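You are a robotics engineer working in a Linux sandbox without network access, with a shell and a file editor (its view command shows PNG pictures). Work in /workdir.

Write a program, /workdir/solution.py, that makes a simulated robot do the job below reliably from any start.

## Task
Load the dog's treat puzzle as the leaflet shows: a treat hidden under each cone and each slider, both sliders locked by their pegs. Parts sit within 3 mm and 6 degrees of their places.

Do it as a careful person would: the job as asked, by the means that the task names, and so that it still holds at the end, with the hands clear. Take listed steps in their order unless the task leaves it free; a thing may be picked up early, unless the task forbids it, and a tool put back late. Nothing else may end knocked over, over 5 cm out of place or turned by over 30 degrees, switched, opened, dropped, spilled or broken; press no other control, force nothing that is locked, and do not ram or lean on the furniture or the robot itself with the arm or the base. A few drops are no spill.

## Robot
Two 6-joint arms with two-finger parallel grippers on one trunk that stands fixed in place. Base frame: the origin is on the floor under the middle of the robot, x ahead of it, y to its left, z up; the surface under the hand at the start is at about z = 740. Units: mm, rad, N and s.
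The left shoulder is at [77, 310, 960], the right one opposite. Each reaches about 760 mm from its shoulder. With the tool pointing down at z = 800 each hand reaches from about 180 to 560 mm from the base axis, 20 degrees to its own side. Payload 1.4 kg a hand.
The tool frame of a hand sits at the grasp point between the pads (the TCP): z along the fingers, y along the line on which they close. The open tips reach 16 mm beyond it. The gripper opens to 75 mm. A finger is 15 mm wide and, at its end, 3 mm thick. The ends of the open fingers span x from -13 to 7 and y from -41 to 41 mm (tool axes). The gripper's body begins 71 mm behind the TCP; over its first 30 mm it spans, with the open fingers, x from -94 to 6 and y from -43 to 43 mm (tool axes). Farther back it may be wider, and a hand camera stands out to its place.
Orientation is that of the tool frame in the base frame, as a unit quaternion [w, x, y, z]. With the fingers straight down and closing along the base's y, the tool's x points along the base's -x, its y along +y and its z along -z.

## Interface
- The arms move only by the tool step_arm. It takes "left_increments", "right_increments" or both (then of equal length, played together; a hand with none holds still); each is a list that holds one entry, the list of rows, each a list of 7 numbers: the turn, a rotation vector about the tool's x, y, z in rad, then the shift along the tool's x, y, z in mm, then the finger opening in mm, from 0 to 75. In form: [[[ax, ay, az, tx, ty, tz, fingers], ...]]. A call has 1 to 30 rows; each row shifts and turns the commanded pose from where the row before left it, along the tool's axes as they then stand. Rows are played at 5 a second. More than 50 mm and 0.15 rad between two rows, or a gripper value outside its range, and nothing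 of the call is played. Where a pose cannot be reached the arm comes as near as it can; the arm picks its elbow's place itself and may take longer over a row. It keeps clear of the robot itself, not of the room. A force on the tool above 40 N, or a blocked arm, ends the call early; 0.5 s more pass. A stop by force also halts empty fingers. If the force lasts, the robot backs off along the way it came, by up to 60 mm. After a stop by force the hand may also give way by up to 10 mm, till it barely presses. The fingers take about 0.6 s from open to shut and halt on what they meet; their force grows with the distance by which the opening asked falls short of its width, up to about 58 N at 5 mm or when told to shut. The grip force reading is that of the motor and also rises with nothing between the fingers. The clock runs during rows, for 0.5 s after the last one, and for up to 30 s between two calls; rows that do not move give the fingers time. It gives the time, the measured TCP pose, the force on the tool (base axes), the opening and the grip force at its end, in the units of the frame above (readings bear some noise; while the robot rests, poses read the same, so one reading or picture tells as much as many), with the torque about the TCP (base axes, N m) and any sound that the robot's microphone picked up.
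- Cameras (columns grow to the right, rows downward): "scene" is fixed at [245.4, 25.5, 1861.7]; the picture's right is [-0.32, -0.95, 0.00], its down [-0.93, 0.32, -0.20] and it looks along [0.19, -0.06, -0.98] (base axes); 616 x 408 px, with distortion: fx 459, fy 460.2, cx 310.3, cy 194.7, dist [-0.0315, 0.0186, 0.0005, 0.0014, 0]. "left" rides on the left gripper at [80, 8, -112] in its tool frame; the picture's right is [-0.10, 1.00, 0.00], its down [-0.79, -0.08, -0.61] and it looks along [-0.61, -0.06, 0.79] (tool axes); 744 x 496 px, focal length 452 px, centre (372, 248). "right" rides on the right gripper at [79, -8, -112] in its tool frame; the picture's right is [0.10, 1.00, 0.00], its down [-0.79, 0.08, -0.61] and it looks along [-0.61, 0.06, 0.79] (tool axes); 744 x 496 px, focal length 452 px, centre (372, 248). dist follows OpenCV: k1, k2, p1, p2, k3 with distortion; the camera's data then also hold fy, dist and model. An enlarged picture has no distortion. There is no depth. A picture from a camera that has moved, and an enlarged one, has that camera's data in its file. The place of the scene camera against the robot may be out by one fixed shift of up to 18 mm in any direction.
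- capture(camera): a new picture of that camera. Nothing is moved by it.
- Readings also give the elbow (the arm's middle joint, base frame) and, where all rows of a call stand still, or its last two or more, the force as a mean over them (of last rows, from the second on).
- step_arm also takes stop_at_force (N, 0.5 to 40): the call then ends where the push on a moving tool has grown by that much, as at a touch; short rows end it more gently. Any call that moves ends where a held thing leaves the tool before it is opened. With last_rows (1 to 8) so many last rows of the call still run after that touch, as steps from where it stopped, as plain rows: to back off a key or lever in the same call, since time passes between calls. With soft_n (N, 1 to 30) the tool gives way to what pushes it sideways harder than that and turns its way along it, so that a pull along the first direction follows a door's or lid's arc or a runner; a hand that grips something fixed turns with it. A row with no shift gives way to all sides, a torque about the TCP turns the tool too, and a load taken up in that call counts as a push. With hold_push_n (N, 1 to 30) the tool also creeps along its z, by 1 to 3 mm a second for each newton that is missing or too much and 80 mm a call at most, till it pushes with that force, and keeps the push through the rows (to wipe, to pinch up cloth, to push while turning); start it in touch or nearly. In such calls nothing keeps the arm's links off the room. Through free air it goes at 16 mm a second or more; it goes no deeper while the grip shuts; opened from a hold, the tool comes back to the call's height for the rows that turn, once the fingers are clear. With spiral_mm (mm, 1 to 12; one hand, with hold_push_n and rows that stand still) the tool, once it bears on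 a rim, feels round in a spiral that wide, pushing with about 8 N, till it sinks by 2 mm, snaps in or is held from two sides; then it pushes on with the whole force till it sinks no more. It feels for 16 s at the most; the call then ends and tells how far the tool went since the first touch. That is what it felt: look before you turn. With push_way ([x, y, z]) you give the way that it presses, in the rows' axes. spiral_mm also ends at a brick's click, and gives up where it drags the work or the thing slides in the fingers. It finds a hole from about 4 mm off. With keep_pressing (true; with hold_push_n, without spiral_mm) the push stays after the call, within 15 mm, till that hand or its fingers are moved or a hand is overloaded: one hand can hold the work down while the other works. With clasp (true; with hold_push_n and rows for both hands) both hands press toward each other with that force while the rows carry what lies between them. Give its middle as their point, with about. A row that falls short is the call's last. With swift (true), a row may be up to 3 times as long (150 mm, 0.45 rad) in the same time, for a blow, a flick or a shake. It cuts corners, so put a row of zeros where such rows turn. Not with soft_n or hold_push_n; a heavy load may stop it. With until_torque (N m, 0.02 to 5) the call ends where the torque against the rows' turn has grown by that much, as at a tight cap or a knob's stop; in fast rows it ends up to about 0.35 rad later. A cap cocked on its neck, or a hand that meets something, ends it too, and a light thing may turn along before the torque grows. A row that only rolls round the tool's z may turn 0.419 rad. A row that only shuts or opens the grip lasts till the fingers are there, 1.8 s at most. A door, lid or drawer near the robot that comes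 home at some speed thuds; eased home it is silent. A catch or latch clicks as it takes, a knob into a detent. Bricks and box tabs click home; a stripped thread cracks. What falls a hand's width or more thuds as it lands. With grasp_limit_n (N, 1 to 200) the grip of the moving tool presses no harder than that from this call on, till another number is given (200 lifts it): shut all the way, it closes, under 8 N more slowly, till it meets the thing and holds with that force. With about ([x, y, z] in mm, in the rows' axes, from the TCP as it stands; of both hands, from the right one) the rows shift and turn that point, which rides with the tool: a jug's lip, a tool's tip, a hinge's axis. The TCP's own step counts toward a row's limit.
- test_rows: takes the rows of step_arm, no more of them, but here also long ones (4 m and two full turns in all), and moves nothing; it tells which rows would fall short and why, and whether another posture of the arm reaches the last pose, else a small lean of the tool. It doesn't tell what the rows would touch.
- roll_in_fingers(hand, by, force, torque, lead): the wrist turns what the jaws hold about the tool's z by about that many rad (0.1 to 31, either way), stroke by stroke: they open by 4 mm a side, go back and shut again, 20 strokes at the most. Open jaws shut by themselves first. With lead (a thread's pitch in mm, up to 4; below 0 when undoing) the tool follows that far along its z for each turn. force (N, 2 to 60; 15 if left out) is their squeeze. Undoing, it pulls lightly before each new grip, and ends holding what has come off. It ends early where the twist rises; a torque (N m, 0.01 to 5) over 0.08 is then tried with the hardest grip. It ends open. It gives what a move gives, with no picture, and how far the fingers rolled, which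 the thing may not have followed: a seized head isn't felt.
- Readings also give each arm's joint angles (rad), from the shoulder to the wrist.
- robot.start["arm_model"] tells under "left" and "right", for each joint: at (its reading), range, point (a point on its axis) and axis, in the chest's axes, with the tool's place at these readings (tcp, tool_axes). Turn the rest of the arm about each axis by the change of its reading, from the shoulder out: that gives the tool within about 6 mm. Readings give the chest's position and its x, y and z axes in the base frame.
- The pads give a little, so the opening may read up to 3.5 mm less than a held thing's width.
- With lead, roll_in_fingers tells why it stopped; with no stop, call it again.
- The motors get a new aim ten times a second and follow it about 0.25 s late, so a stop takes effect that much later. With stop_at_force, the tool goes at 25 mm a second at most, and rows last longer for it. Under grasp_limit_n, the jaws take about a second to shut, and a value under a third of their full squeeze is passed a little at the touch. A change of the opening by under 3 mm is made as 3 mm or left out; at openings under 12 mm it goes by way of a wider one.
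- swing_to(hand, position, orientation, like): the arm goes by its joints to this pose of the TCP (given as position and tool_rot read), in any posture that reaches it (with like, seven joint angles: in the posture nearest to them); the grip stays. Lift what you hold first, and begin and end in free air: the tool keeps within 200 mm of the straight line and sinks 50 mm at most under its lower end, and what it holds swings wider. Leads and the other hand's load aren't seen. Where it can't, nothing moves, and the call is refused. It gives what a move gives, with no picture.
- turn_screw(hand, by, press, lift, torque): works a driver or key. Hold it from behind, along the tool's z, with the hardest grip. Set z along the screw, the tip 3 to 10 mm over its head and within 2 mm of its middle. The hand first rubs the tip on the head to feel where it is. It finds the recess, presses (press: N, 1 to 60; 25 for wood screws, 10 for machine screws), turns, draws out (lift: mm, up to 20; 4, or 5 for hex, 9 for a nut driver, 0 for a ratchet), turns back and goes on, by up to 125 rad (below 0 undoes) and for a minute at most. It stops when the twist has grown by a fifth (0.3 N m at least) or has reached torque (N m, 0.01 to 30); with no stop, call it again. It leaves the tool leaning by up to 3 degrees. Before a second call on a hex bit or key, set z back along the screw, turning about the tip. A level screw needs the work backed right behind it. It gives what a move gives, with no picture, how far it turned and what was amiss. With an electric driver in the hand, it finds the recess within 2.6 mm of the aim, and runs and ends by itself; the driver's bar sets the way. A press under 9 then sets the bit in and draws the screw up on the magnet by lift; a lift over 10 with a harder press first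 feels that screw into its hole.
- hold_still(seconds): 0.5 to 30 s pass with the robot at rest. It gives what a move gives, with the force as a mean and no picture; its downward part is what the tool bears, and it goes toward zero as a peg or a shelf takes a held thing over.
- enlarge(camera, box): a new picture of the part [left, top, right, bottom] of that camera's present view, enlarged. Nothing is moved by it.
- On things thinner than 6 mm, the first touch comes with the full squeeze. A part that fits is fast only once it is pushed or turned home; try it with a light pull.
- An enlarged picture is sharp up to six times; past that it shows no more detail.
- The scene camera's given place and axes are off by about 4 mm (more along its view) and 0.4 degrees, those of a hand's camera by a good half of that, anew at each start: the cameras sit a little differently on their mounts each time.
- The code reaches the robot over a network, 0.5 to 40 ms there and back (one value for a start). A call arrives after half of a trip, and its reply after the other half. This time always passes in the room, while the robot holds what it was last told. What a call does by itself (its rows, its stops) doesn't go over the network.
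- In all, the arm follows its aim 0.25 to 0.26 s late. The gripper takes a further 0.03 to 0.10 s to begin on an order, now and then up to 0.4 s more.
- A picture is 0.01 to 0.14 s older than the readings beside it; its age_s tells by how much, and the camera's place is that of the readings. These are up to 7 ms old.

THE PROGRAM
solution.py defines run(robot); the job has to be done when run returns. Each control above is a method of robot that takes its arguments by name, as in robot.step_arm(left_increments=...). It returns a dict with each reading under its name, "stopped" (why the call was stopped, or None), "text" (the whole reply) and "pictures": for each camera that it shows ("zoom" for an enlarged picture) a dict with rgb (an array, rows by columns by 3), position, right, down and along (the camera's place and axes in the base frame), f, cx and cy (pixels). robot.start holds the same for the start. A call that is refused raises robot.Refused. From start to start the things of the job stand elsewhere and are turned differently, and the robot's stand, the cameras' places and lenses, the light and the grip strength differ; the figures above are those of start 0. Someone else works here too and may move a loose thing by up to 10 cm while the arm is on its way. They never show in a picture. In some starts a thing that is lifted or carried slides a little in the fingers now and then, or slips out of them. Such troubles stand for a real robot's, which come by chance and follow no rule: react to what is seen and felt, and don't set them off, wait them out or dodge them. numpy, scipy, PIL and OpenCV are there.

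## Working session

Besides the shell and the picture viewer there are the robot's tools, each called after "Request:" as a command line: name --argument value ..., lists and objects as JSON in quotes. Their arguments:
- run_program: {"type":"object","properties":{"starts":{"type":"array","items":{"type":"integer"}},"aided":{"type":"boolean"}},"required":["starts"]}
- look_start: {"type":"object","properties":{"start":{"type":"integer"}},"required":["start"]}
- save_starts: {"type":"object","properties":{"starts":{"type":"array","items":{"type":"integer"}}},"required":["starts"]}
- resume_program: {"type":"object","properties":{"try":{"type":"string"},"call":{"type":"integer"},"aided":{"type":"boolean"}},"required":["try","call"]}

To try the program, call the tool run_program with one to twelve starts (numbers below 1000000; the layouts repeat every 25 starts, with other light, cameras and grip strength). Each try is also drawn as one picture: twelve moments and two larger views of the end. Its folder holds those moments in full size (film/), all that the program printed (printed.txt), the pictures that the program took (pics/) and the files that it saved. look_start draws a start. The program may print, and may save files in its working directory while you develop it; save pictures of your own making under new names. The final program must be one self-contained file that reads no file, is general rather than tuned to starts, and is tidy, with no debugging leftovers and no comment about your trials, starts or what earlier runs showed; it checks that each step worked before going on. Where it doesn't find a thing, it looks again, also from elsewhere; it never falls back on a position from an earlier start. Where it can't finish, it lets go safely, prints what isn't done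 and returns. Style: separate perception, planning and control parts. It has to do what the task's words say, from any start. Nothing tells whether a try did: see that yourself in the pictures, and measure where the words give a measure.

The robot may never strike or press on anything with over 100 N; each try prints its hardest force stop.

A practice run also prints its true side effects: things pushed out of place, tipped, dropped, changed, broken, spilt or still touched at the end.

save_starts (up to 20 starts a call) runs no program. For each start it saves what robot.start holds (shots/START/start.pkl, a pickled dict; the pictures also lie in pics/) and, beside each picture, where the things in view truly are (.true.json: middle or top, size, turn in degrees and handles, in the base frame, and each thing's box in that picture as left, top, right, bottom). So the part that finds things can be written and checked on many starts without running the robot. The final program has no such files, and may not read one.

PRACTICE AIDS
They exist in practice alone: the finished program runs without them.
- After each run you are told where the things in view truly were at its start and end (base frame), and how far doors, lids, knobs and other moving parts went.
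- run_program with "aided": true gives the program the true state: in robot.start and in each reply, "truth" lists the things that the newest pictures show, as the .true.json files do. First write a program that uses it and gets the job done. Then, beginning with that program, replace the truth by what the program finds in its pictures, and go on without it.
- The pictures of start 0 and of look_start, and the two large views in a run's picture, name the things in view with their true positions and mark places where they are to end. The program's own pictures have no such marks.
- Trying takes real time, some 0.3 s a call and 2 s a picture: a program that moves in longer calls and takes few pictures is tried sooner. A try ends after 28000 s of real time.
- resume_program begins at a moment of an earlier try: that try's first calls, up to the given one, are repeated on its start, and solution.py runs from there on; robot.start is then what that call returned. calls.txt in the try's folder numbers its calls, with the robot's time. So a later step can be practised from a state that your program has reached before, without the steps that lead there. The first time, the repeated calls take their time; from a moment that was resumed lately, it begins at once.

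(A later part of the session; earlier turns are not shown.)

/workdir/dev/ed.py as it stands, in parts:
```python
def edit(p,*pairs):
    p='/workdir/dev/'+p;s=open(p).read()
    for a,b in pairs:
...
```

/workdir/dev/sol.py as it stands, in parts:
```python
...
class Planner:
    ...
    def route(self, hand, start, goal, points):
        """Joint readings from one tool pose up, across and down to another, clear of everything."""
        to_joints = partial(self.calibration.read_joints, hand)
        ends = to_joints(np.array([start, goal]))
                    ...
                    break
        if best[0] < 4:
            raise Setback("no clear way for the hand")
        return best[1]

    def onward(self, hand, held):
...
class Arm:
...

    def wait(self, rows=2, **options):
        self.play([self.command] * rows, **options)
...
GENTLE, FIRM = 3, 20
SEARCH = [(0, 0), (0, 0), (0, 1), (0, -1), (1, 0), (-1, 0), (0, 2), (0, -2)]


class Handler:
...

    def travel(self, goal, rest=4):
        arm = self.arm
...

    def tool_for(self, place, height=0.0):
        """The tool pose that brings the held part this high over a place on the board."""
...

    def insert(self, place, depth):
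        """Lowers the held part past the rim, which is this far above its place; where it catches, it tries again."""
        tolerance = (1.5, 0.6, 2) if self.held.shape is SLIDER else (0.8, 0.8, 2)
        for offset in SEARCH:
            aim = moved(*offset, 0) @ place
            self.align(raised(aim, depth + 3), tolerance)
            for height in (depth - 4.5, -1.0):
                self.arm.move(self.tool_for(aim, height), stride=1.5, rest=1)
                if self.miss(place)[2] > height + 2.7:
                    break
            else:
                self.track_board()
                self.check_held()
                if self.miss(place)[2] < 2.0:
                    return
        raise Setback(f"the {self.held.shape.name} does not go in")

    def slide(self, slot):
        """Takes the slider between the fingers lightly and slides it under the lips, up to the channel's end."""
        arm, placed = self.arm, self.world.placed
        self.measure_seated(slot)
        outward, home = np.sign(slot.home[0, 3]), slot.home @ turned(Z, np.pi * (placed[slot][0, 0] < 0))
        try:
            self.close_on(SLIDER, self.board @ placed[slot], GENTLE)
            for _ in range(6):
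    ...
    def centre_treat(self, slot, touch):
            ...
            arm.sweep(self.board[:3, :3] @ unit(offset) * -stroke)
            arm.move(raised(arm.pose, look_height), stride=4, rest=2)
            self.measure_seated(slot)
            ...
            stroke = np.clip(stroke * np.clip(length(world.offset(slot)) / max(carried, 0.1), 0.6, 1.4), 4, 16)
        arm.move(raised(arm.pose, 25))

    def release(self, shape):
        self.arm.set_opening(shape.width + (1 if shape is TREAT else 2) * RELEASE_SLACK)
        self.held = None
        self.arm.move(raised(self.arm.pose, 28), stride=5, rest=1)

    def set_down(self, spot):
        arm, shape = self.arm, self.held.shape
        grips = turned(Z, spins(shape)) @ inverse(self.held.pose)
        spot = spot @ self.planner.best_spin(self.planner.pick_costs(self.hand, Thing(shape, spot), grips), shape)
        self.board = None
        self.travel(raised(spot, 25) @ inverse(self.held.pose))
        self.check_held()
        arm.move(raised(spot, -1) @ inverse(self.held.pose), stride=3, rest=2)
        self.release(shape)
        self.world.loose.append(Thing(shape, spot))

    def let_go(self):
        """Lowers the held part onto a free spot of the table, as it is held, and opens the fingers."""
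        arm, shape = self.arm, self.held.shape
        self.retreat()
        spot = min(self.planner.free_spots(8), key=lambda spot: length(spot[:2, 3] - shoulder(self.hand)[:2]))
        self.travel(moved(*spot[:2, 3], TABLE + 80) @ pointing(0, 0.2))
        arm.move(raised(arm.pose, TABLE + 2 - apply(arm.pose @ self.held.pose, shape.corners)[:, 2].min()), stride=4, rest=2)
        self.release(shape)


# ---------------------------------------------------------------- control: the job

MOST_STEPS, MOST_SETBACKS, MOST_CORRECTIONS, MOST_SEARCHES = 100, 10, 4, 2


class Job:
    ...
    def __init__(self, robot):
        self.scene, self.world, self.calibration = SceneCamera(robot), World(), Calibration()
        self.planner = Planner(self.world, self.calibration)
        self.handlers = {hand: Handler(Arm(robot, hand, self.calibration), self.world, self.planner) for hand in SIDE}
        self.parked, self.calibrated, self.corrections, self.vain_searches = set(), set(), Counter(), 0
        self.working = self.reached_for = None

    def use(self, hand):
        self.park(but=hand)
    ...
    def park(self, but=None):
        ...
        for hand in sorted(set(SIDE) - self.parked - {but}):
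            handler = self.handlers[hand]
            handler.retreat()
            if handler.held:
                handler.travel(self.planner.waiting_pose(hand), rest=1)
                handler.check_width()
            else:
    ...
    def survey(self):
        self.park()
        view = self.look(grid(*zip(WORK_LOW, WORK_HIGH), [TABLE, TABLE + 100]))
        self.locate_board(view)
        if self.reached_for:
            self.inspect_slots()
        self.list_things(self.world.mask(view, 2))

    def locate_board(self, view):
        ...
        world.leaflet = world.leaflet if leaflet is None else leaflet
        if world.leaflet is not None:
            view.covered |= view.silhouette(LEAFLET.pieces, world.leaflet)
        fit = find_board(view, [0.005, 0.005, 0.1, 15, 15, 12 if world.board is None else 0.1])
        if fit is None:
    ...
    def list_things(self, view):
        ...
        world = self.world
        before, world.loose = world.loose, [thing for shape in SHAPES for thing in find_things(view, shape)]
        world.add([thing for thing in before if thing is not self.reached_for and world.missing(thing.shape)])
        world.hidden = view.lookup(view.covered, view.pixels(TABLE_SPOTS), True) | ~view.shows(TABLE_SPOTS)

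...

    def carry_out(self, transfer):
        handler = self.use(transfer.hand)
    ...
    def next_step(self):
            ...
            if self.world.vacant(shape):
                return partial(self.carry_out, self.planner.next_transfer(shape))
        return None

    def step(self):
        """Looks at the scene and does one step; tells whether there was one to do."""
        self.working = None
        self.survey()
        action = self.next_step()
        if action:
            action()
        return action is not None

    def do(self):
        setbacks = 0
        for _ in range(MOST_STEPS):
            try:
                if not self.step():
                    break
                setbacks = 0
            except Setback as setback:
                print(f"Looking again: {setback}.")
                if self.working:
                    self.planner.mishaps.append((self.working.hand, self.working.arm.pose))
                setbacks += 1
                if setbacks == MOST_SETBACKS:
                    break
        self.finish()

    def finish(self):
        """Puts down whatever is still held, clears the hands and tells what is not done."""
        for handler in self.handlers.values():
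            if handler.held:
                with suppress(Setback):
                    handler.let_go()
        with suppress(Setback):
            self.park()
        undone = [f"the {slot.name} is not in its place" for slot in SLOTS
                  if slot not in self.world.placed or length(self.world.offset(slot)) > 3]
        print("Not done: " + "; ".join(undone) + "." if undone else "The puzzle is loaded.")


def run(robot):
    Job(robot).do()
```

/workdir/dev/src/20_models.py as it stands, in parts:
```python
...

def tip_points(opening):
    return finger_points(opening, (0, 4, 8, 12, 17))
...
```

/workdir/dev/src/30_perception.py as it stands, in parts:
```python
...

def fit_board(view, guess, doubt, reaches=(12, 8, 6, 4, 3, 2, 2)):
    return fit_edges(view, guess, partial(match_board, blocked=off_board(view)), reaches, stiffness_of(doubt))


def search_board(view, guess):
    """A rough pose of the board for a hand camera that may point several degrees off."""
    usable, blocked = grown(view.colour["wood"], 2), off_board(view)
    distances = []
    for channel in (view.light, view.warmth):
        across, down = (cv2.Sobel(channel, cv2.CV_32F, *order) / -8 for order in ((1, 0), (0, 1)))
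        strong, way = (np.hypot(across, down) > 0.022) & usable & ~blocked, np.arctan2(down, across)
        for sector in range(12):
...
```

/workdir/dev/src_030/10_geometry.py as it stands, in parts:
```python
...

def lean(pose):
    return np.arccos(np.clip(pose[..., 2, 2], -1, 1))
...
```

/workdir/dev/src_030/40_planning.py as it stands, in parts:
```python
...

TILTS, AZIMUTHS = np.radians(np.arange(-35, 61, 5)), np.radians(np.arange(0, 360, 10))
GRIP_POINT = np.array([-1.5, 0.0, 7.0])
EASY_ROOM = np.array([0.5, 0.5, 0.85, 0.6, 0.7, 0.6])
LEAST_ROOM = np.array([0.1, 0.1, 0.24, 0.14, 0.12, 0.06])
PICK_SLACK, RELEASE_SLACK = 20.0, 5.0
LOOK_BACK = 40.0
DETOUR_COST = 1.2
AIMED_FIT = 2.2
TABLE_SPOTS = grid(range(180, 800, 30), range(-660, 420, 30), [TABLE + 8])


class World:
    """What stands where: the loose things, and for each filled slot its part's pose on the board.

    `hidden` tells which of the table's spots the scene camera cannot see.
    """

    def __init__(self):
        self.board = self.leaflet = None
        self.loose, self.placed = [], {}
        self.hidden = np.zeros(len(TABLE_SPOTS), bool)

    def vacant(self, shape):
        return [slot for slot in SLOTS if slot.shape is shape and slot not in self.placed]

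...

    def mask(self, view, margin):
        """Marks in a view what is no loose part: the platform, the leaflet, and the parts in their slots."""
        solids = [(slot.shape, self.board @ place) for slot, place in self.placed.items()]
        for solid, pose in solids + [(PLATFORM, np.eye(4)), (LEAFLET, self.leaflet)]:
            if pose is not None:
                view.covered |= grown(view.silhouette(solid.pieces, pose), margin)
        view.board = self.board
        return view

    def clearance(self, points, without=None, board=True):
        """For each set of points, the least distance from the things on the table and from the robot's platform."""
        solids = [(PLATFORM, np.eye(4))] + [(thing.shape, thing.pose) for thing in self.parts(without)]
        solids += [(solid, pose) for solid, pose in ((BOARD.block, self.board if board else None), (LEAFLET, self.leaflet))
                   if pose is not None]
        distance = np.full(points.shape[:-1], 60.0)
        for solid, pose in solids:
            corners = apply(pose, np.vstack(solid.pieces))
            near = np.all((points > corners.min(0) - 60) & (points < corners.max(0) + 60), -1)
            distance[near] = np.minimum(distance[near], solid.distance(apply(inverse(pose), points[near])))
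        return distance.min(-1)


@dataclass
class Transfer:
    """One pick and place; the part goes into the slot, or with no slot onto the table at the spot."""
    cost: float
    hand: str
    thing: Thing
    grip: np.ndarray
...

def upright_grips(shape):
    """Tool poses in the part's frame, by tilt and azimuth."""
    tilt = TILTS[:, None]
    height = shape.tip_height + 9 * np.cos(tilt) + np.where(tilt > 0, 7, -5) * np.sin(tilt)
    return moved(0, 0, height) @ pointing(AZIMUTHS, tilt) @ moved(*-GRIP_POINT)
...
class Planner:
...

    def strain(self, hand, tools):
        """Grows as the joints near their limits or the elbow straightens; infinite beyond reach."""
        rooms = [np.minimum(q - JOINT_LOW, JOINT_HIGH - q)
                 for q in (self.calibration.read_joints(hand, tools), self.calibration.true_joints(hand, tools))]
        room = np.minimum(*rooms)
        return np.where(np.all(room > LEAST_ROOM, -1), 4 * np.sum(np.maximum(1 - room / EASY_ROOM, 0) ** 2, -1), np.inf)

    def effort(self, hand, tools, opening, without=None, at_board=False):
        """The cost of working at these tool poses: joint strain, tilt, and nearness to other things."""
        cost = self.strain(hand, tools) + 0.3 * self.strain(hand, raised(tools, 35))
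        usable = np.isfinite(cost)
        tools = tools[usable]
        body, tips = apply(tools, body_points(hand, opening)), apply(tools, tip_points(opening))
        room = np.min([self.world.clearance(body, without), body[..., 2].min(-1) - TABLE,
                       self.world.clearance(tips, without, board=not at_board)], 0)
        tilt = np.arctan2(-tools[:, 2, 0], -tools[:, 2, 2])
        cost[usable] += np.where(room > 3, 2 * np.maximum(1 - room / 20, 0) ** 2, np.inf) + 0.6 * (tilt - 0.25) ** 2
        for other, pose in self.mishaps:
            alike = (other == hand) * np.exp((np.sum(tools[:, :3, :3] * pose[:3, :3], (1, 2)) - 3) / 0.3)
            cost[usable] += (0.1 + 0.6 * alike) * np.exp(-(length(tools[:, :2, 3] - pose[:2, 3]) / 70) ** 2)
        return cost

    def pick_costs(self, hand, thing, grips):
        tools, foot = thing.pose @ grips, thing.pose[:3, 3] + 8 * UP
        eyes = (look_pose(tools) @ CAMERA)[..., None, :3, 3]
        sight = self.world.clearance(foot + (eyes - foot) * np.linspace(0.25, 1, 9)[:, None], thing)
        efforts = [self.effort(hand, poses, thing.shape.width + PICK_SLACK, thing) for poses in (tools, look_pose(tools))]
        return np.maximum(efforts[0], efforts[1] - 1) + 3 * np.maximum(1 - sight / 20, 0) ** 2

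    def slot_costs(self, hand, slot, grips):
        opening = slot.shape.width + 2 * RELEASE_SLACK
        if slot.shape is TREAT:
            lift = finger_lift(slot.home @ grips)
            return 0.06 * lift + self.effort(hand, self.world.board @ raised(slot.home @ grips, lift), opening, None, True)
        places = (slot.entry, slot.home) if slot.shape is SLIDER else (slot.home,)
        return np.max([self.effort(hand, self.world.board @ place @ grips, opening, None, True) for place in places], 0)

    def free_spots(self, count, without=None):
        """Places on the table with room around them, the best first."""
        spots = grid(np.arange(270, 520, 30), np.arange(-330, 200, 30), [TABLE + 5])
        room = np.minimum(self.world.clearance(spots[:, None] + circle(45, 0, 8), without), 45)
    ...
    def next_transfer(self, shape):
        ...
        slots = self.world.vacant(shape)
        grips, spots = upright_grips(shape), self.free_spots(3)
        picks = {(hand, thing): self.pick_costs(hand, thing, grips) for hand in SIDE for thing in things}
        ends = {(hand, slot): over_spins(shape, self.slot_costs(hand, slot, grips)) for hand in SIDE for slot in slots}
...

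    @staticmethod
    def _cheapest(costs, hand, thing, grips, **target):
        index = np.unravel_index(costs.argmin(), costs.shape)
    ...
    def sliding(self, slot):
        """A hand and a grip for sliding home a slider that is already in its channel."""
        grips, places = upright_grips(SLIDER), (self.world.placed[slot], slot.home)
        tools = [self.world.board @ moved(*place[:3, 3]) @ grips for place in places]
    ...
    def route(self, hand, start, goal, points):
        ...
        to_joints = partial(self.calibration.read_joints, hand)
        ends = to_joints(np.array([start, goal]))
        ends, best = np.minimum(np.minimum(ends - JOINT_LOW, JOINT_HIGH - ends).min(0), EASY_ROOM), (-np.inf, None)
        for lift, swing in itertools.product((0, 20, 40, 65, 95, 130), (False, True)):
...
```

```bash
cd /workdir/dev; cat > /tmp/ed2.py <<'EOF'
import sys; sys.path.insert(0,'/workdir/dev')
from ed import *
P='src/40_planning.py'
between(P,'TILTS, AZIMUTHS','    def vacant','''TILTS, AZIMUTHS = np.radians(np.arange(-35, 61, 5)), np.radians(np.arange(0, 360, 10))
ALL_TILTS = np.radians(np.arange(-85, 141, 5))
GRIP_POINT = np.array([-1.5, 0.0, 7.0])
EASY_ROOM = np.array([0.5, 0.5, 0.9, 0.6, 0.7, 0.6])
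LEAST_ROOM = np.array([0.1, 0.1, 0.42, 0.14, 0.12, 0.06])
RELEASE_SLACK = 5.0
LOOK_BACK = 40.0
DETOUR_COST = 1.2
AIMED_FIT = 2.2


class World:
    """What stands where: the loose things, and for each filled slot its part's pose on the board.

    `hidden` tells which of the table's `spots` the scene camera cannot see.
    """

    def __init__(self, table):
        self.table, self.board, self.leaflet = table, None, None
        self.loose, self.placed = [], {}
        self.spots = apply(table, grid(range(180, 830, 30), range(-540, 541, 30), [8]))
        self.hidden = np.zeros(len(self.spots), bool)

''')
between(P,'    def mask(self','@dataclass','''    def mask(self, view, margin):
        """Marks in a view what is no loose part: all beside the table, the platform, the leaflet and the placed parts."""
        pixels = np.stack(np.meshgrid(*map(np.arange, view.size)), -1)
        view.covered |= ~over_table(self.table, view.at_height(pixels, TABLE + 20))
        solids = [(slot.shape, self.board @ place) for slot, place in self.placed.items()]
        for solid, pose in solids + [(PLATFORM, np.eye(4)), (LEAFLET, self.leaflet)]:
            if pose is not None:
                view.covered |= grown(view.silhouette(solid.pieces, pose), margin)
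        return view

    def clearance(self, points, without=None, board=True):
        """For each set of points, the least distance from the things on and around the table."""
        solids = [(PLATFORM, np.eye(4)), (RAILING, self.table), (LEAFLET, self.leaflet),
                  (BOARD.block, self.board if board else None)]
        solids += [(thing.shape, thing.pose) for thing in self.parts(without)]
        distance = np.full(points.shape[:-1], 60.0)
        for solid, pose in solids:
            if pose is not None:
                corners = apply(pose, np.vstack(solid.pieces))
                near = np.all((points > corners.min(0) - 60) & (points < corners.max(0) + 60), -1)
                distance[near] = np.minimum(distance[near], solid.distance(apply(inverse(pose), points[near])))
        return distance.min(-1)

    def bare(self, spots):
        return over_table(self.table, spots, 40) & (self.clearance(spots[:, None]) > 45) & (spots[:, 0] < 640)


''')
edit(P,
('''def upright_grips(shape):
    """Tool poses in the part's frame, by tilt and azimuth."""
    tilt = TILTS[:, None]
''','''def pick_opening(thing):
    return thing.shape.width + (9 if thing.on_board else 20)


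def grips_on(shape, tilts=TILTS):
    """Tool poses in the part's frame, by tilt and azimuth."""
    tilt = tilts[:, None]
'''))
between(P,'    def strain(self','    def free_spots','''    def strain(self, hand, tools):
        """Grows as the joints near their limits or the elbow straightens; infinite beyond reach."""
        room = self.calibration.room(hand, self.calibration.read_joints(hand, tools))
        return np.where(np.all(room > LEAST_ROOM, -1), 4 * np.sum(np.maximum(1 - room / EASY_ROOM, 0) ** 2, -1), np.inf)

    def effort(self, hand, tools, opening, without=None, at_board=False):
        """The cost of working at these tool poses: joint strain, tilt, and nearness to other things."""
        cost = self.strain(hand, tools) + 0.3 * self.strain(hand, raised(tools, 35))
        usable = np.isfinite(cost) & (tools[..., 2, 2] < -0.3) & (np.abs(tools[..., 2, 1]) < 0.5)
        cost[~usable], tools = np.inf, tools[usable]
        body, tips = apply(tools, body_points(hand, opening)), apply(tools, tip_points(opening))
        room = np.min([self.world.clearance(body, without), body[..., 2].min(-1) - TABLE,
                       self.world.clearance(tips, without, board=not at_board)], 0)
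        cost[usable] += np.where((room > 3) & (tips[..., 2].min(-1) > TABLE + 1.5),
                                 2 * np.maximum(1 - room / 20, 0) ** 2, np.inf)
        cost[usable] += 0.6 * (tool_tilt(tools) - 0.25) ** 2 + 8 * tools[:, 2, 1] ** 2
        for other, pose in self.mishaps:
            alike = (other == hand) * np.exp((np.sum(tools[:, :3, :3] * pose[:3, :3], (1, 2)) - 3) / 0.3)
            cost[usable] += (0.1 + 0.6 * alike) * np.exp(-(length(tools[:, :2, 3] - pose[:2, 3]) / 70) ** 2)
        return cost

    def blindness(self, tools, point, without, board):
        """The cost of other things standing between the hand's camera and a point."""
        rays = ((tools @ CAMERA)[..., None, :3, 3] - point) * np.linspace(0.2, 1, 10)[:, None]
        return 3 * np.clip(1 - self.world.clearance(point + rays, without, board) / 20, 0, 1.5) ** 2

    def pick_costs(self, hand, thing, grips):
        tools, opening = thing.pose @ grips, pick_opening(thing)
        cost = np.maximum(self.effort(hand, tools, opening, thing, thing.on_board),
                          self.effort(hand, look_pose(tools), opening, thing) - 1)
        usable = np.isfinite(cost)
        cost[usable] += self.blindness(look_pose(tools[usable]), apply(thing.pose, [8 * UP])[0], thing, not thing.on_board)
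        if thing.on_board:
            cost[usable] += np.where(finger_lift(inverse(self.world.board) @ tools[usable], opening) > 1, np.inf, 0)
        return cost

    def slot_costs(self, hand, slot, grips):
        """The cost of putting a part into a slot with these grips; a flat view of the board counts against them."""
        board, opening = self.world.board, slot.shape.width + 2 * RELEASE_SLACK
        flat_view = 12 * np.maximum(tool_tilt(grips) - 0.52, 0) ** 2
        if slot.shape is TREAT:
            lift = finger_lift(slot.home @ grips)
            return flat_view + 0.06 * lift + self.effort(hand, board @ raised(slot.home @ grips, lift), opening, None, True)
        places = (slot.entry, slot.home) if slot.shape is SLIDER else (slot.home,)
        cost = np.max([self.effort(hand, board @ place @ grips, opening, None, True) for place in places], 0)
        rim = apply(board, [(*slot.entry[:2, 3], slot.rim)])[0]
        return (cost + flat_view + 0.3 * self.blindness(board @ slot.entry @ grips, rim, None, False)
                + np.where(finger_lift(slot.home @ grips, opening) > 0.5, np.inf, 0))

''')
edit(P,
('''        grips, spots = upright_grips(shape), self.free_spots(3)
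''','''        grips, spots = grips_on(shape), self.free_spots(3)
'''),
('''        grips, places = upright_grips(SLIDER),''','''        grips, places = grips_on(SLIDER),'''),
('''    @staticmethod
    def _cheapest(''','''    def righting(self, thing):
        """A transfer that stands a fallen part up on the table, or else lays it where that can be done."""
        shape, grips = thing.shape, grips_on(thing.shape, ALL_TILTS)
        leans = np.abs(ALL_TILTS[:, None] - ALL_TILTS)
        picks, ways = {hand: self.pick_costs(hand, thing, grips) for hand in SIDE}, []
        for spot in self.free_spots(3, thing):
            uprights = {hand: self.effort(hand, spot @ grips, shape.width + 2 * RELEASE_SLACK, thing) for hand in SIDE}
            stand = {hand: np.min(costs.min(1) + np.where(leans < shape.safe_lean, 4 * leans ** 2, np.inf), 1)[:, None]
                     for hand, costs in uprights.items()}
            ways += [self._cheapest(picks[hand] + stand[hand], hand, thing, grips, spot=spot) for hand in SIDE]
            for lying in spot @ shape.toppled(shape.fallen, 8):
                there = {hand: self.pick_costs(hand, Thing(shape, lying), grips) for hand in SIDE}
                onward = 2 * DETOUR_COST + min((there[hand] + stand[hand]).min() for hand in SIDE)
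                ways += [self._cheapest(picks[hand] + over_spins(shape, there[hand]) + onward, hand, thing, grips, spot=lying)
                         for hand in SIDE]
        best = min(ways, key=lambda way: way.cost, default=None)
        if best is None or not np.isfinite(best.cost):
            raise Setback(f"the fallen {shape.name} cannot be gripped")
        return best

    def landing(self, hand, held, spot):
        """The cost and the tool pose of letting a held part go so that it comes to rest at the spot."""
        shape, upright = held.shape, lean(spot) < 0.1
        turns = AZIMUTHS if upright else spins(shape)
        leans = np.linspace(-1, 1, 11) * shape.safe_lean * upright
        tools = (spot @ turned(Z, turns) @ inverse(held.pose))[:, None] @ turned(Y, leans)
        tools = shape.grounded(tools @ held.pose, TABLE) @ inverse(held.pose)
        costs = self.effort(hand, tools, shape.width + 2 * RELEASE_SLACK) + 4 * leans ** 2
        costs += (shape is SLIDER) * 3 * np.abs(np.sin(turns))[:, None]
        return costs.min(), tools[np.unravel_index(costs.argmin(), costs.shape)]

    def doubtful(self, thing):
        """Whether a thing needs a close look before it is reached for."""
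        troubled = any(length(pose[:2, 3] - thing.middle[:2]) < 70 for _, pose in self.mishaps)
        return not thing.upright or thing.on_board or troubled

    @staticmethod
    def _cheapest('''),
('''            room = np.minimum(across - JOINT_LOW, JOINT_HIGH - across)
''','''            room = self.calibration.room(hand, across)
'''),
('''        ends = to_joints(np.array([start, goal]))
        ends, best = np.minimum(np.minimum(ends - JOINT_LOW, JOINT_HIGH - ends).min(0), EASY_ROOM), (-np.inf, None)
''','''        ends = np.minimum(self.calibration.room(hand, to_joints(np.array([start, goal]))).min(0), EASY_ROOM)
        best = -np.inf, None
'''),
('''        ways += [Transfer(DETOUR_COST + 1 + self.pick_costs(hand, Thing(held.shape, spot), grips).min(), hand, held, None,
                          spot=spot) for spot in self.free_spots(8)]
        return min(ways, key=lambda way: way.cost)
''','''        ways += [Transfer(DETOUR_COST + 1 + self.landing(hand, held, spot)[0], hand, held, None, spot=spot)
                 for spot in self.free_spots(8)]
        return min(ways, key=lambda way: way.cost)
'''))
between(P,'    def parking_poses','    def lookouts','''    def out_of_the_way(self, hand, tools, eye):
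        """Those of these tool poses that are safe, first the ones in which the arm hides least from the eye."""
        *_, elbow, wrist, tool = link_poses(hand, self.calibration.true_joints(hand, tools))
        body = apply(tools, body_points(hand, WIDE_OPEN))
        forearm = np.linspace(elbow[:, :3, 3], wrist[:, :3, 3], 12, axis=1)
        points = np.concatenate([forearm, body[:, ::3]], 1)
        shadows = eye + (points - eye) * ((TABLE - eye[2]) / (points[..., 2:] - eye[2]))
        hiding = 1.0 * over_table(self.world.table, shadows, 30)
        if self.world.board is not None:
            hiding += 3 * (length(shadows - self.world.board[:3, 3]) < 230)
        costs = hiding.mean(1) + 0.1 * self.strain(hand, tools) + np.where(self.world.clearance(body) > 30, 0, np.inf)
        return tools[np.argsort(costs)][:np.isfinite(costs).sum()]

    def parking_poses(self, hand, eye):
        """Poses at the robot's side, well above the table."""
        swing, reach = grid(SIDE[hand] * np.radians([15, 30, 45, 60, 75, 90]), (230, 260)).T
        tools = moved(*shoulder(hand)[:2], 990) @ turned(Z, swing) @ moved(reach, 0, 0) @ pointing(0, 0)
        return self.out_of_the_way(hand, tools, eye)

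    def waiting_poses(self, hand, tool, eye):
        """Poses low over bare table, for a hand that holds a part and keeps it leaning as it does."""
        x, y, yaw = grid(range(280, 470, 60), SIDE[hand] * np.arange(140, 500, 60), AZIMUTHS[::3]).T
        tools = moved(x, y, TABLE + 95) @ turned(Z, yaw) @ moved(*-tool[:3, 3]) @ tool
        below = np.column_stack([x, y, np.full(len(x), TABLE)])
        usable = over_table(self.world.table, below, 110) & (self.world.clearance(below[:, None]) > 35)
        return self.out_of_the_way(hand, tools[usable], eye)

''')
edit(P,
('''        merit = np.minimum(self.world.clearance(behind), 40) * np.all(np.abs(behind[..., :2] - (480, -110)) < (250, 440), (1, 2))
''','''        merit = np.minimum(self.world.clearance(behind), 40) * over_table(self.world.table, behind, 90).all(1)
'''),
('''    def search_views(self, count):''','''    def close_look(self, thing):
        """A hand and a tool pose from which its camera has a near, steep and free view of a thing."""
        options = []
        for hand in SIDE:
            tools, eyes = self.lookouts(hand)
            shown = in_sight(apply(inverse(tools), thing.middle + circle(45, 0, 8))).mean(1)
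            hindered = self.blindness(tools, thing.middle, thing, not thing.on_board) + self.effort(hand, tools, WIDE_OPEN)
            merit = shown ** 3 * unit(eyes - thing.middle)[:, 2] / length(eyes - thing.middle) / (1 + hindered)
            options.append((merit.max(), hand, tools[merit.argmax()]))
        return max(options, key=lambda option: option[0])[1:]

    def search_views(self, count):'''),
('''        options, seen = [], []
''','''        options, seen, spots = [], [], self.world.spots
'''),
('''            seen.append(in_sight(apply(inverse(tools), TABLE_SPOTS)) & (unit(eyes[:, None] - TABLE_SPOTS)[..., 2] > 0.6))
''','''            seen.append(in_sight(apply(inverse(tools), spots)) & (unit(eyes[:, None] - spots)[..., 2] > 0.6))
'''),
('''self.world.clearance(TABLE_SPOTS[:, None]) > 5''','''self.world.clearance(spots[:, None]) > 5'''))
edit('src/10_geometry.py',
('''def lean(pose):''','''def tool_tilt(tool):
    return np.arctan2(-tool[..., 2, 0], -tool[..., 2, 2])


def lean(pose):'''))

A='src/50_arm.py'
edit(A,
('''class Arm:
''','''LAST_ROOM = np.array([0.02, 0.02, 0.28, 0.02, 0.02, 0.02])


class Arm:
'''),
('''        """Goes straight to a true pose."""
        self.follow(self.calibration.read_joints(self.hand, straight(self.pose, goal)), stride, rest, **options)
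''','''        """Goes straight to a true pose."""
        if not self.reaches(goal):
            raise Setback(f"the {self.hand} arm does not reach there")
        self.follow(self.calibration.read_joints(self.hand, straight(self.pose, goal)), stride, rest, **options)

    def reaches(self, goal):
        here, there = self.calibration.room(self.hand, self.calibration.read_joints(self.hand, np.array([self.pose, goal])))
        return np.all(there > np.minimum(LAST_ROOM, here - 0.01))

    def rise(self, height, stride=6.0, rest=1):
        """Goes up; where the arm cannot go straight up, it gives way to the side as little as it has to."""
        shifts = np.vstack([circle(0, height, 1)] + [circle(share * height, height, 12) for share in (0.2, 0.5, 1)])
        goals = moved(*shifts.T) @ self.pose
        self.move(next(filter(self.reaches, goals), goals[0]), stride, rest)
'''),
('''    def look(self):
        picture = self.robot.capture(camera=self.hand)["pictures"][self.hand]
        white = table_white(picture, self.pose @ self.mount)
        if white is not None:
''','''    def look(self, bare=None):
        """A new view; given a test for spots of bare table, the white balance is learnt from it."""
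        picture = self.robot.capture(camera=self.hand)["pictures"][self.hand]
        white = table_white(picture, self.pose @ self.mount, bare) if bare else None
        if white is not None:
'''))
EOF
python3 /tmp/ed2.py
```

```text
(no output)
```

```bash
cd /workdir/dev; cat > /tmp/ed3.py <<'EOF'
import sys; sys.path.insert(0,'/workdir/dev')
from ed import *
P='src/40_planning.py'
between(P,'    def mask(self','    def clearance','''    def mask_surroundings(self, view, margin):
        """Marks in a view the platform, the leaflet, and all that is beside the table."""
        pixels = np.stack(np.meshgrid(*map(np.arange, view.size)), -1)
        view.covered |= ~over_table(self.table, view.at_height(pixels, TABLE + 20))
        for solid, pose in ((PLATFORM, np.eye(4)), (LEAFLET, self.leaflet)):
            if pose is not None:
                view.covered |= grown(view.silhouette(solid.pieces, pose), margin)

    def find_loose(self, view, shapes, margin):
        """The parts of these shapes that show in a view, other than those in their slots."""
        self.mask_surroundings(view, margin)
        view.board = self.board
        for slot, place in self.placed.items():
            if slot.shape is not TREAT:
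                view.covered |= grown(view.silhouette(slot.shape.pieces, self.board @ place), margin)
        treats = [Thing(TREAT, self.board @ place) for slot, place in self.placed.items() if slot.shape is TREAT]
        return [thing for shape in shapes for thing in find_things(view, shape)
                if all(length(thing.middle - treat.middle) > 9 for treat in treats)]

''')
edit(P,
('''        treats = [Thing(TREAT, self.board @ place) for slot, place in self.placed.items() if slot.shape is TREAT]
        return [thing for shape in shapes for thing in find_things(view, shape)
                if all(length(thing.middle - treat.middle) > 9 for treat in treats)]
''','''        return [thing for shape in shapes for thing in find_things(view, shape)]
'''),
('''            if slot.shape is not TREAT:
                view.covered |= grown(view.silhouette(slot.shape.pieces, self.board @ place), margin)
''','''            view.covered |= grown(view.silhouette(slot.shape.pieces, self.board @ place), margin)
'''),
('''clear of everything."""
        to_joints''','''clear of everything; or None."""
        to_joints'''),
('''        if best[0] < 4:
            raise Setback("no clear way for the hand")
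        return best[1]
''','''        return best[1] if best[0] > 4 else None
'''))
S='src/60_skills.py'
edit(S,('''SEARCH = [(0, 0), (0, 0), (0, 1), (0, -1), (1, 0), (-1, 0), (0, 2), (0, -2)]
''','''SLIPS = np.array([moved(*GRIP_POINT + depth * CAMERA[:3, 2]) @ turned(Y, turn) @ moved(*-GRIP_POINT)
                  for depth, turn in grid((-7, 0, 7), np.radians(np.arange(-48, 49, 8)))])
'''))
between(S,'    def travel(self','    def tool_for','''    def travel(self, *goals, rest=4):
        """Goes to the first of these poses to which there is a clear way."""
        arm = self.arm
        points = [body_points(self.hand, arm.read("width")), tip_points(arm.read("width"))]
        if self.held:
            points.append(apply(self.held.pose, self.held.shape.corners[::3]))
        for goal in goals:
            path = self.planner.route(self.hand, arm.pose, goal, np.vstack(points))
            if path is not None:
                arm.follow(path, rest=rest)
                arm.resync()
                return
        raise Setback(f"there is no clear way for the {self.hand} hand")

    def retreat(self):
        if self.arm.pose[2, 3] < TABLE + 90:
            self.arm.rise(35)

    def fix_mount(self):
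        """Finds where the camera sits on the hand, from how it sees the fingertips."""
        arm = self.arm
        for pose in self.planner.plain_views(self.hand):
            self.travel(pose)
            arm.look(self.world.bare)
            view = arm.look_closely(apply(arm.pose, tip_points(WIDE_OPEN + 10)))
            shift = fingertip_shift(view, arm.pose, arm.read("width"))
            if shift is not None:
                arm.mount = moved(*shift) @ arm.mount
                return

    def calibrate(self):
        """Learns the arm's errors from three views of the board."""
        self.fix_mount()
        arm, wanted = self.arm, 3
        for pose in self.planner.board_views(self.hand):
            self.travel(pose, rest=6)
            view = arm.look(self.world.bare)
            with suppress(Setback):
                self.accept_board(fit_board(view, search_board(view, self.world.board), [0.04] * 3 + [15] * 3))
                arm.calibration.learn(self.hand, arm.joints, apply(self.board, BOARD.outline),
                                      apply(self.world.board, BOARD.outline), [2, 2, 0.7])
                wanted -= 1
            if not wanted:
                return
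        raise Setback(f"the {self.hand} hand does not see the board")

    def look_around(self, pose):
        """Looks for the missing parts from this tool pose."""
        self.arm.opening = WIDE_OPEN
        self.travel(pose)
        self.world.add(self.world.find_loose(self.arm.look(), filter(self.world.missing, SHAPES), 8))

    def examine(self, thing, pose):
        """Looks from this tool pose at how a thing lies, and strikes it off the list if it is not there."""
        shape, world = thing.shape, self.world
        self.arm.opening, self.board = WIDE_OPEN, world.board
        self.travel(pose, rest=6)
        seen = world.find_loose(self.close_view(thing, 4), [shape], 8)
        found = min(seen, key=lambda other: length(other.middle - thing.middle), default=None)
        if found is None or length(found.middle - thing.middle) > 40:
            world.loose.remove(thing)
            return
        turn = 0.2 if found.on_board else 0.03
        thing.pose = self.measure(found, [turn, turn, 0.2, 5, 5, 3 if found.on_board else 1.5])
        if not thing.on_board:
            thing.pose = on_table(*thing.pose[:2, 3], heading(thing.pose)) if found.upright else shape.grounded(thing.pose, TABLE)

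    def close_view(self, thing, margin=1.2):
        """An enlarged view round a thing, with the placed parts in front of it marked as covered."""
        corners = apply(thing.pose, thing.shape.corners)
        view = self.arm.look_closely(thing.middle + margin * (corners - thing.middle))
        view.board = self.board
        for slot, place in self.world.placed.items():
            other = Thing(slot.shape, self.board @ place)
            if slot.shape is not TREAT and length(other.middle - view.eye) < length(thing.middle - view.eye) - 15:
                view.covered |= grown(view.silhouette(other.shape.pieces, other.pose), 6)
        return view

    @staticmethod
    def trusted(fit, shape):
        if fit.matched < 12 or fit.share < 0.45:
            raise Setback(f"the {shape.name} is not where it should be")
        return fit.pose

    def fit(self, thing, doubt, loyalty=1.0):
        """Fits a part to an enlarged picture; the doubts are along the hand's forward, sideways and upward axes."""
        return fit_part(self.close_view(thing), thing.shape, thing.pose, stiffness_of(doubt, bearing(self.arm.pose)), loyalty)

    def measure(self, thing, doubt):
        return self.trusted(self.fit(thing, doubt), thing.shape)

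    def measure_seated(self, slot):
        """Measures where the part in a slot sits."""
        self.track_board()
        near = self.world.placed[slot]
        fit = fit_seated(self.close_view(Thing(slot.shape, self.board @ near)), slot, near)
        self.world.placed[slot] = inverse(self.board) @ self.trusted(fit, slot.shape)

    def find_board(self):
        self.accept_board(refind_board(self.arm.look(), self.world.board))

    def track_board(self):
        view = self.arm.look()
        fit = fit_board(view, self.board, [0.004] * 3 + [1.5] * 3, (8, 6, 4, 3, 2, 2))
        self.accept_board(fit if fit.share > 0.8 else best_of([fit, refind_board(view, self.world.board)]))

    def accept_board(self, fit):
        if fit.matched < 30 or fit.share < 0.5:
            raise Setback("the board is not where it should be")
        self.board = fit.pose

    def pick(self, thing, grip):
        arm, shape = self.arm, thing.shape
        arm.opening, self.board = pick_opening(thing), self.world.board
        self.travel(look_pose(thing.pose @ grip), rest=8)
        view = arm.look()
        slid = slide_onto(view, shape, thing.pose, part_mask(view, shape))
        if slid.share < (0.3 if thing.on_board else 0.5):
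            raise Setback(f"the {shape.name} is not where it should be")
        seen, turn = Thing(shape, slid.pose), 0.04 if thing.on_board else 0.012
        seen.pose = self.measure(seen, [turn, turn, 0.1, 6, 6, 4])
        arm.move(seen.pose @ grip @ moved(0, 0, -LOOK_BACK / 2), rest=4)
        arm.resync()
        seen.pose = self.measure(seen, [turn, turn, 0.05, 3, 3, 3])
        for _ in range(3):
            arm.move(seen.pose @ grip, stride=5, rest=2)
            seen.pose = self.measure(seen, [turn, turn, 0.05, 2, 2, 2])
            if length((seen.pose @ grip - arm.pose)[:3, 3]) < 1.6:
                break
        self.close_on(seen, GENTLE if shape is TREAT else FIRM)
        self.world.loose.remove(thing)
        arm.rise(25)
        self.check_held(sideways=1.5)

    def close_on(self, thing, force):
        self.arm.set_opening(0, grasp_limit_n=force)
        self.held = Thing(thing.shape, between_fingers(inverse(self.arm.pose) @ thing.pose))
        self.check_width()

    def holds(self):
        """Whether a part is in the fingers; one that has gone is forgotten."""
        if self.held and not -4.5 < self.arm.read("width") - self.held.shape.width < 2.5:
            self.held = None
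        return self.held is not None

    def check_width(self):
        name = self.held.shape.name
        if not self.holds():
            raise Setback(f"the {name} is not in the fingers")

    def check_held(self, sideways=0.3):
        """Measures how the part sits in the fingers, and seeks it all round if it does not show where it was."""
        self.check_width()
        shape, tool, doubt = self.held.shape, self.arm.pose, [0.015, 0.04, 0.05, 2, sideways, 2]
        before = Thing(shape, tool @ self.held.pose)
        fit = self.fit(before, doubt, loyalty=1.05)
        if fit.share < 0.75:
            sought = search_part(self.close_view(before, 2), shape, tool @ SLIPS @ self.held.pose,
                                 stiffness_of([0.015, 0.15, 0.05, 8, 1, 8], bearing(tool)))
            again = self.fit(Thing(shape, sought.pose), doubt)
            fit = again if again.share > fit.share + 0.08 else fit
        self.held.pose = inverse(tool) @ self.trusted(fit, shape)
        turn, shift = np.split(change_between(before.pose, fit.pose), 2)
        if length(turn) > 0.1 or length(shift) > 5:
            raise Slip(f"the {shape.name} has shifted in the fingers")

''')
between(S,'    def insert(self','    def slide(self','''    def insert(self, place, depth):
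        """Lowers the held part past the rim, which is this far above its place; where it catches, it is moved round."""
        tolerance = (1.5, 0.6, 2) if self.held.shape is SLIDER else (0.8, 0.8, 2)
        for radius in (2, 2.5, 3.5, 3.5):
            self.align(raised(place, depth + 3), tolerance)
            self.arm.move(self.tool_for(place, depth - 6), stride=1.5, rest=1)
            if self.miss(place)[2] > depth - 3.8:
                self.arm.stir(radius)
            if self.miss(place)[2] < depth - 2.5 and self.seat(place, depth):
                return
        raise Setback(f"the {self.held.shape.name} does not go in")

    def seat(self, place, depth):
        """Presses the held part straight down from where it is; tells whether it went in."""
        for press in (1.5, 4.5):
            self.arm.move(raised(self.arm.pose, -self.miss(place)[2] - press), stride=1.5, rest=1)
            self.track_board()
            self.check_held()
            if not 2 < self.miss(place)[2] < depth - 4:
                break
        return self.miss(place)[2] < depth - 7

''')
edit(S,
('''            self.close_on(SLIDER, self.board @ placed[slot], GENTLE)''','''            self.close_on(Thing(SLIDER, self.board @ placed[slot]), GENTLE)'''),
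('''            arm.move(raised(arm.pose, look_height), stride=4, rest=2)''','''            arm.rise(look_height, stride=4, rest=2)'''),
('''        arm.move(raised(arm.pose, 25))

''','''        arm.rise(25)

'''),
('''        self.arm.move(raised(self.arm.pose, 28), stride=5, rest=1)
''','''        self.arm.rise(28, stride=5)
'''))
between(S,'    def set_down(self',None,'''    def set_down(self, spot):
        shape = self.held.shape
        self.board = self.world.board
        self.travel(raised(self.landing(spot), 25))
        self.check_held()
        self.arm.move(raised(self.landing(spot), -2), stride=3, rest=2)
        self.release(shape)
        self.world.loose.append(Thing(shape, spot))

    def landing(self, spot):
        cost, tool = self.planner.landing(self.hand, self.held, spot)
        if not np.isfinite(cost):
            raise Setback(f"the {self.held.shape.name} cannot be put down as it is held")
        return tool

    def let_go(self):
        """Lowers the held part, as it is held, onto the table below and opens the fingers."""
        arm, shape = self.arm, self.held.shape
        points = np.vstack([apply(self.held.pose, shape.corners), body_points(self.hand, WIDE_OPEN), tip_points(shape.width)])
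        arm.move(raised(arm.pose, TABLE + 1 - apply(arm.pose, points)[:, 2].min()), stride=4, rest=2)
        self.release(shape)


''')
edit('src/50_arm.py',
('''    def wait(self''','''    def stir(self, radius):
        """Takes the command slowly round a level circle and back, keeping the push."""
        ring = circle(radius, 0, 16)
        shifts = np.vstack([ring[0] / 2, ring, ring[0], ring[0] / 2, np.zeros((2, 3))])
        self.play(list(moved(*shifts.T) @ self.command))

    def wait(self'''))
edit('src/20_models.py',
('''def tip_points(opening):''','''def between_fingers(pose):
    """A part's pose in the tool frame once the pads have closed on it: its axis lies midway between them."""
    axis = pose[:3, 2]
    centred = nudged(pose, [*np.cross(axis, axis * (1, 0, 1)), 0, 0, 0])
    centred[1, 3] = 0
    return centred


def tip_points(opening):'''))
edit('src/30_perception.py',
('''def fit_board(view, guess, doubt, reaches=(12, 8, 6, 4, 3, 2, 2)):
    return fit_edges(view, guess, partial(match_board, blocked=off_board(view)), reaches, stiffness_of(doubt))
''','''def fit_board(view, guess, doubt, reaches=(12, 8, 6, 4, 3, 2, 2)):
    return fit_edges(view, guess, partial(match_board, blocked=off_board(view)), reaches, stiffness_of(doubt))


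def refind_board(view, guess):
    """Fits the board for a calibrated hand camera, from several starts within a few mm of the guess."""
    match, stiffness = partial(match_board, blocked=off_board(view)), stiffness_of([0.005] * 3 + [4, 4, 2.5])
    shifts = np.vstack([circle(0, 0, 1), circle(4, 2, 3), circle(-4, -2, 3)])
    return best_of(fit_edges(view, guess, match, (14, 10, 7, 5, 4, 3, 2, 2), stiffness, moved(*shift) @ guess)
                   for shift in shifts)
'''))
J='src/70_job.py'
edit(J,
('''        self.scene, self.world, self.calibration = SceneCamera(robot), World(), Calibration()
''','''        self.scene, self.calibration = SceneCamera(robot), Calibration()
        self.world = World(self.scene.table)
'''),
('''        self.working = self.reached_for = None
''','''        self.working = self.reached_for = None
        self.setbacks = []
'''))
between(J,'            handler = self.handlers[hand]\n            handler.retreat()','    def look(self','''            handler, eye = self.handlers[hand], self.scene.pose[:3, 3]
            handler.retreat()
            if handler.holds():
                handler.travel(*self.planner.waiting_poses(hand, handler.arm.pose, eye)[:12], rest=1)
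            else:
                handler.travel(*self.planner.parking_poses(hand, eye), rest=1)
                self.parked.add(hand)

''')
edit(J,
('''        view = self.look(grid(*zip(WORK_LOW, WORK_HIGH), [TABLE, TABLE + 100]))
''','''        view = self.look(apply(self.world.table, grid((TABLE_NEAR, TABLE_FAR), (-570, 570), (0, 100))))
'''),
('''        self.list_things(self.world.mask(view, 2))
''','''        self.list_things(view)
'''),
('''        if world.leaflet is not None:
            view.covered |= view.silhouette(LEAFLET.pieces, world.leaflet)
''','''        world.mask_surroundings(view, 1)
'''),
('''[thing for shape in SHAPES for thing in find_things(view, shape)]''','''world.find_loose(view, SHAPES, 2)'''),
('''view.pixels(TABLE_SPOTS), True) | ~view.shows(TABLE_SPOTS)''','''view.pixels(world.spots), True) | ~view.shows(world.spots)'''),
('''    def carry_out(self, transfer):''','''    def fetch(self, shape):
        """Brings one part of this shape on its way; those that may have fallen come first."""
        for thing in [thing for thing in self.world.loose if thing.shape is shape and self.planner.doubtful(thing)]:
            hand, pose = self.planner.close_look(thing)
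            self.use(hand).examine(thing, pose)
            if thing in self.world.loose and (thing.on_board or not thing.upright):
                return self.carry_out(self.planner.righting(thing))
        return self.carry_out(self.planner.next_transfer(shape))

    def carry_out(self, transfer):'''),
('''            if handler.held:
                return partial(self.carry_out, self.planner.onward(hand, handler.held))
''','''            if handler.holds():
                return partial(self.carry_out, self.planner.onward(hand, handler.held))
'''),
('''                return partial(self.carry_out, self.planner.next_transfer(shape))
''','''                return partial(self.fetch, shape)
'''))
between(J,'    def step(self','        undone =','''    def step(self):
        """Looks at the scene, unless a slip is all that has happened, and does one step; tells whether there was one."""
        self.working = None
        if len(self.setbacks) >= PATIENCE:
            self.empty_hands()
        if not (self.setbacks and isinstance(self.setbacks[-1], Slip) and any(map(Handler.holds, self.handlers.values()))):
            self.survey()
        action = self.next_step()
        if action:
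            action()
        return action is not None

    def empty_hands(self):
        """Puts down on bare table whatever is held."""
        self.park()
        for handler in filter(Handler.holds, self.handlers.values()):
            handler.let_go()
            self.setbacks = self.setbacks[-1:]

    def do(self):
        for _ in range(MOST_STEPS):
            try:
                if not self.step():
                    break
                self.setbacks = []
            except Setback as setback:
                print(f"Looking again: {setback}.")
                if self.working and not isinstance(setback, Slip):
                    self.planner.mishaps.append((self.working.hand, self.working.arm.pose))
                self.setbacks.append(setback)
                if len(self.setbacks) == MOST_SETBACKS:
                    break
        self.finish()

    def finish(self):
        """Puts down whatever is still held, clears the hands and tells what is not done."""
        for action in (self.empty_hands, self.park):
            with suppress(Setback):
                action()
''')
edit(J,('''MOST_STEPS, MOST_SETBACKS, MOST_CORRECTIONS, MOST_SEARCHES = 100, 10, 4, 2
''','''MOST_STEPS, MOST_SETBACKS, MOST_CORRECTIONS, MOST_SEARCHES = 100, 12, 4, 2
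PATIENCE = 4
'''))
edit('trc.py',
('''wrap(sol,'slide_onto',lambda r,v,sh,g,*a:(log(' slide',(r[0]-g)[:3,3],round(r[1],2)),sv('look',draw_part(v,sh,r[0])),rec('look',v,shape=sh.name,guess=g)))
''','''QUIET=[0]
def a_slide(r,v,sh,g,*a):
    if not QUIET[0]: log(' slide',(r.pose-g)[:3,3],round(r.share,2));sv('look',draw_part(v,sh,r.pose));rec('look',v,shape=sh.name,guess=g)
wrap(sol,'slide_onto',a_slide)
def a_search(f,view,shape,guesses,doubt):
    QUIET[0]=0;g=guesses[len(guesses)//2];log(f' SEARCH {shape.name} {f.matched}/{f.expected}',change_between(g,f.pose)*D);sv('search',label(draw_part(view,shape,f.pose),str(N[0])));rec('search',view,shape=shape.name,guesses=guesses,doubt=doubt,fit=f.pose)
wrap(sol,'search_part',a_search,lambda *a:QUIET.__setitem__(0,1))
wrap(sol,'refind_board',lambda f,view,guess:(log(f' refind board {f.matched}/{f.expected}',change_between(guess,f.pose)*D),sv('board',label(draw_board(view,f.pose),str(N[0]))),rec('refind',view,guess=guess,fit=f.pose)))
'''),
('''def a_part(f,view,shape,guess,doubt,*a,**k):
''','''def a_part(f,view,shape,guess,doubt,*a,**k):
    if QUIET[0]: return
'''),
('''def a_held(r''','''wrap(Planner,'righting',lambda t,s,*a,**k:log('RIGHTING',t.hand,t.thing.shape.name,t.thing.middle,'lean',np.degrees(lean(t.thing.pose)).round(),'grip tilt',tilt(t.grip),'world tilt',tilt(t.thing.pose@t.grip),'to',t.spot[:3,3],'lean',np.degrees(lean(t.spot)).round(),round(t.cost,2)))
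wrap(Handler,'examine',lambda r,s,t,p:log('EXAMINED',s.hand,t.shape.name,t.middle,'axis',t.pose[:3,2],t in s.world.loose))
def a_held(r'''),
("'centre_treat','reach_slider')","'centre_treat','reach_slider','let_go','seat')"),
("def a_meas(p,s,shape,*a,**k):\n    if s.board is not None and s.held is None: b=inverse(s.board)@p;log(f'  free {shape.name} on board {b[:3,3]} axis {b[:2,2]*57.3} yaw {np.degrees(heading(b)):.1f}')\nwrap(Handler,'measure',a_meas)\n","wrap(Arm,'stir',before=lambda s,r:log('STIR',r))\n"),
("[(t.shape.name[0],*t.pose[:2,3].round().astype(int).tolist()) for t in w.loose],'placed'","[(t.shape.name[0]+('' if t.upright else f'/{np.degrees(lean(t.pose)):.0f}')+'B'*int(t.on_board),*t.middle[:2].round().astype(int).tolist()) for t in w.loose],'placed'"))
EOF
python3 /tmp/ed3.py; python3 build.py; python3 -m pyflakes sol.py 2>&1 | head; python3 -c "import sol"; sed -n '/def place(self/,/def insert/p' src/60_skills.py
```

```text
python3.13: No module named pyflakes
    def place(self, slot):
        shape = slot.shape
        grips = turned(Z, spins(shape)) @ inverse(self.held.pose)
        spin = self.planner.best_spin(self.planner.slot_costs(self.hand, slot, grips), shape)
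        entry = slot.entry @ spin
        self.board = self.world.board
        self.travel(self.tool_for(entry, 85 - entry[2, 3]), rest=6)
        self.find_board()
        self.check_held()
        self.align(raised(entry, BOARD.TOP + 7 - entry[2, 3]), (2, 2, 3))
        if shape is TREAT:
            self.align(raised(entry, finger_lift(entry @ inverse(self.held.pose))), (0.9, 0.9, 1.5))
        else:
            self.insert(entry, slot.rim - entry[2, 3])
        self.world.placed[slot] = entry
        if shape is SLIDER:
            self.arm.set_opening(SLIDER.width + 6)
            self.held = None
            self.slide(slot)
        else:
            self.release(shape)

    def insert(self, place, depth):
```

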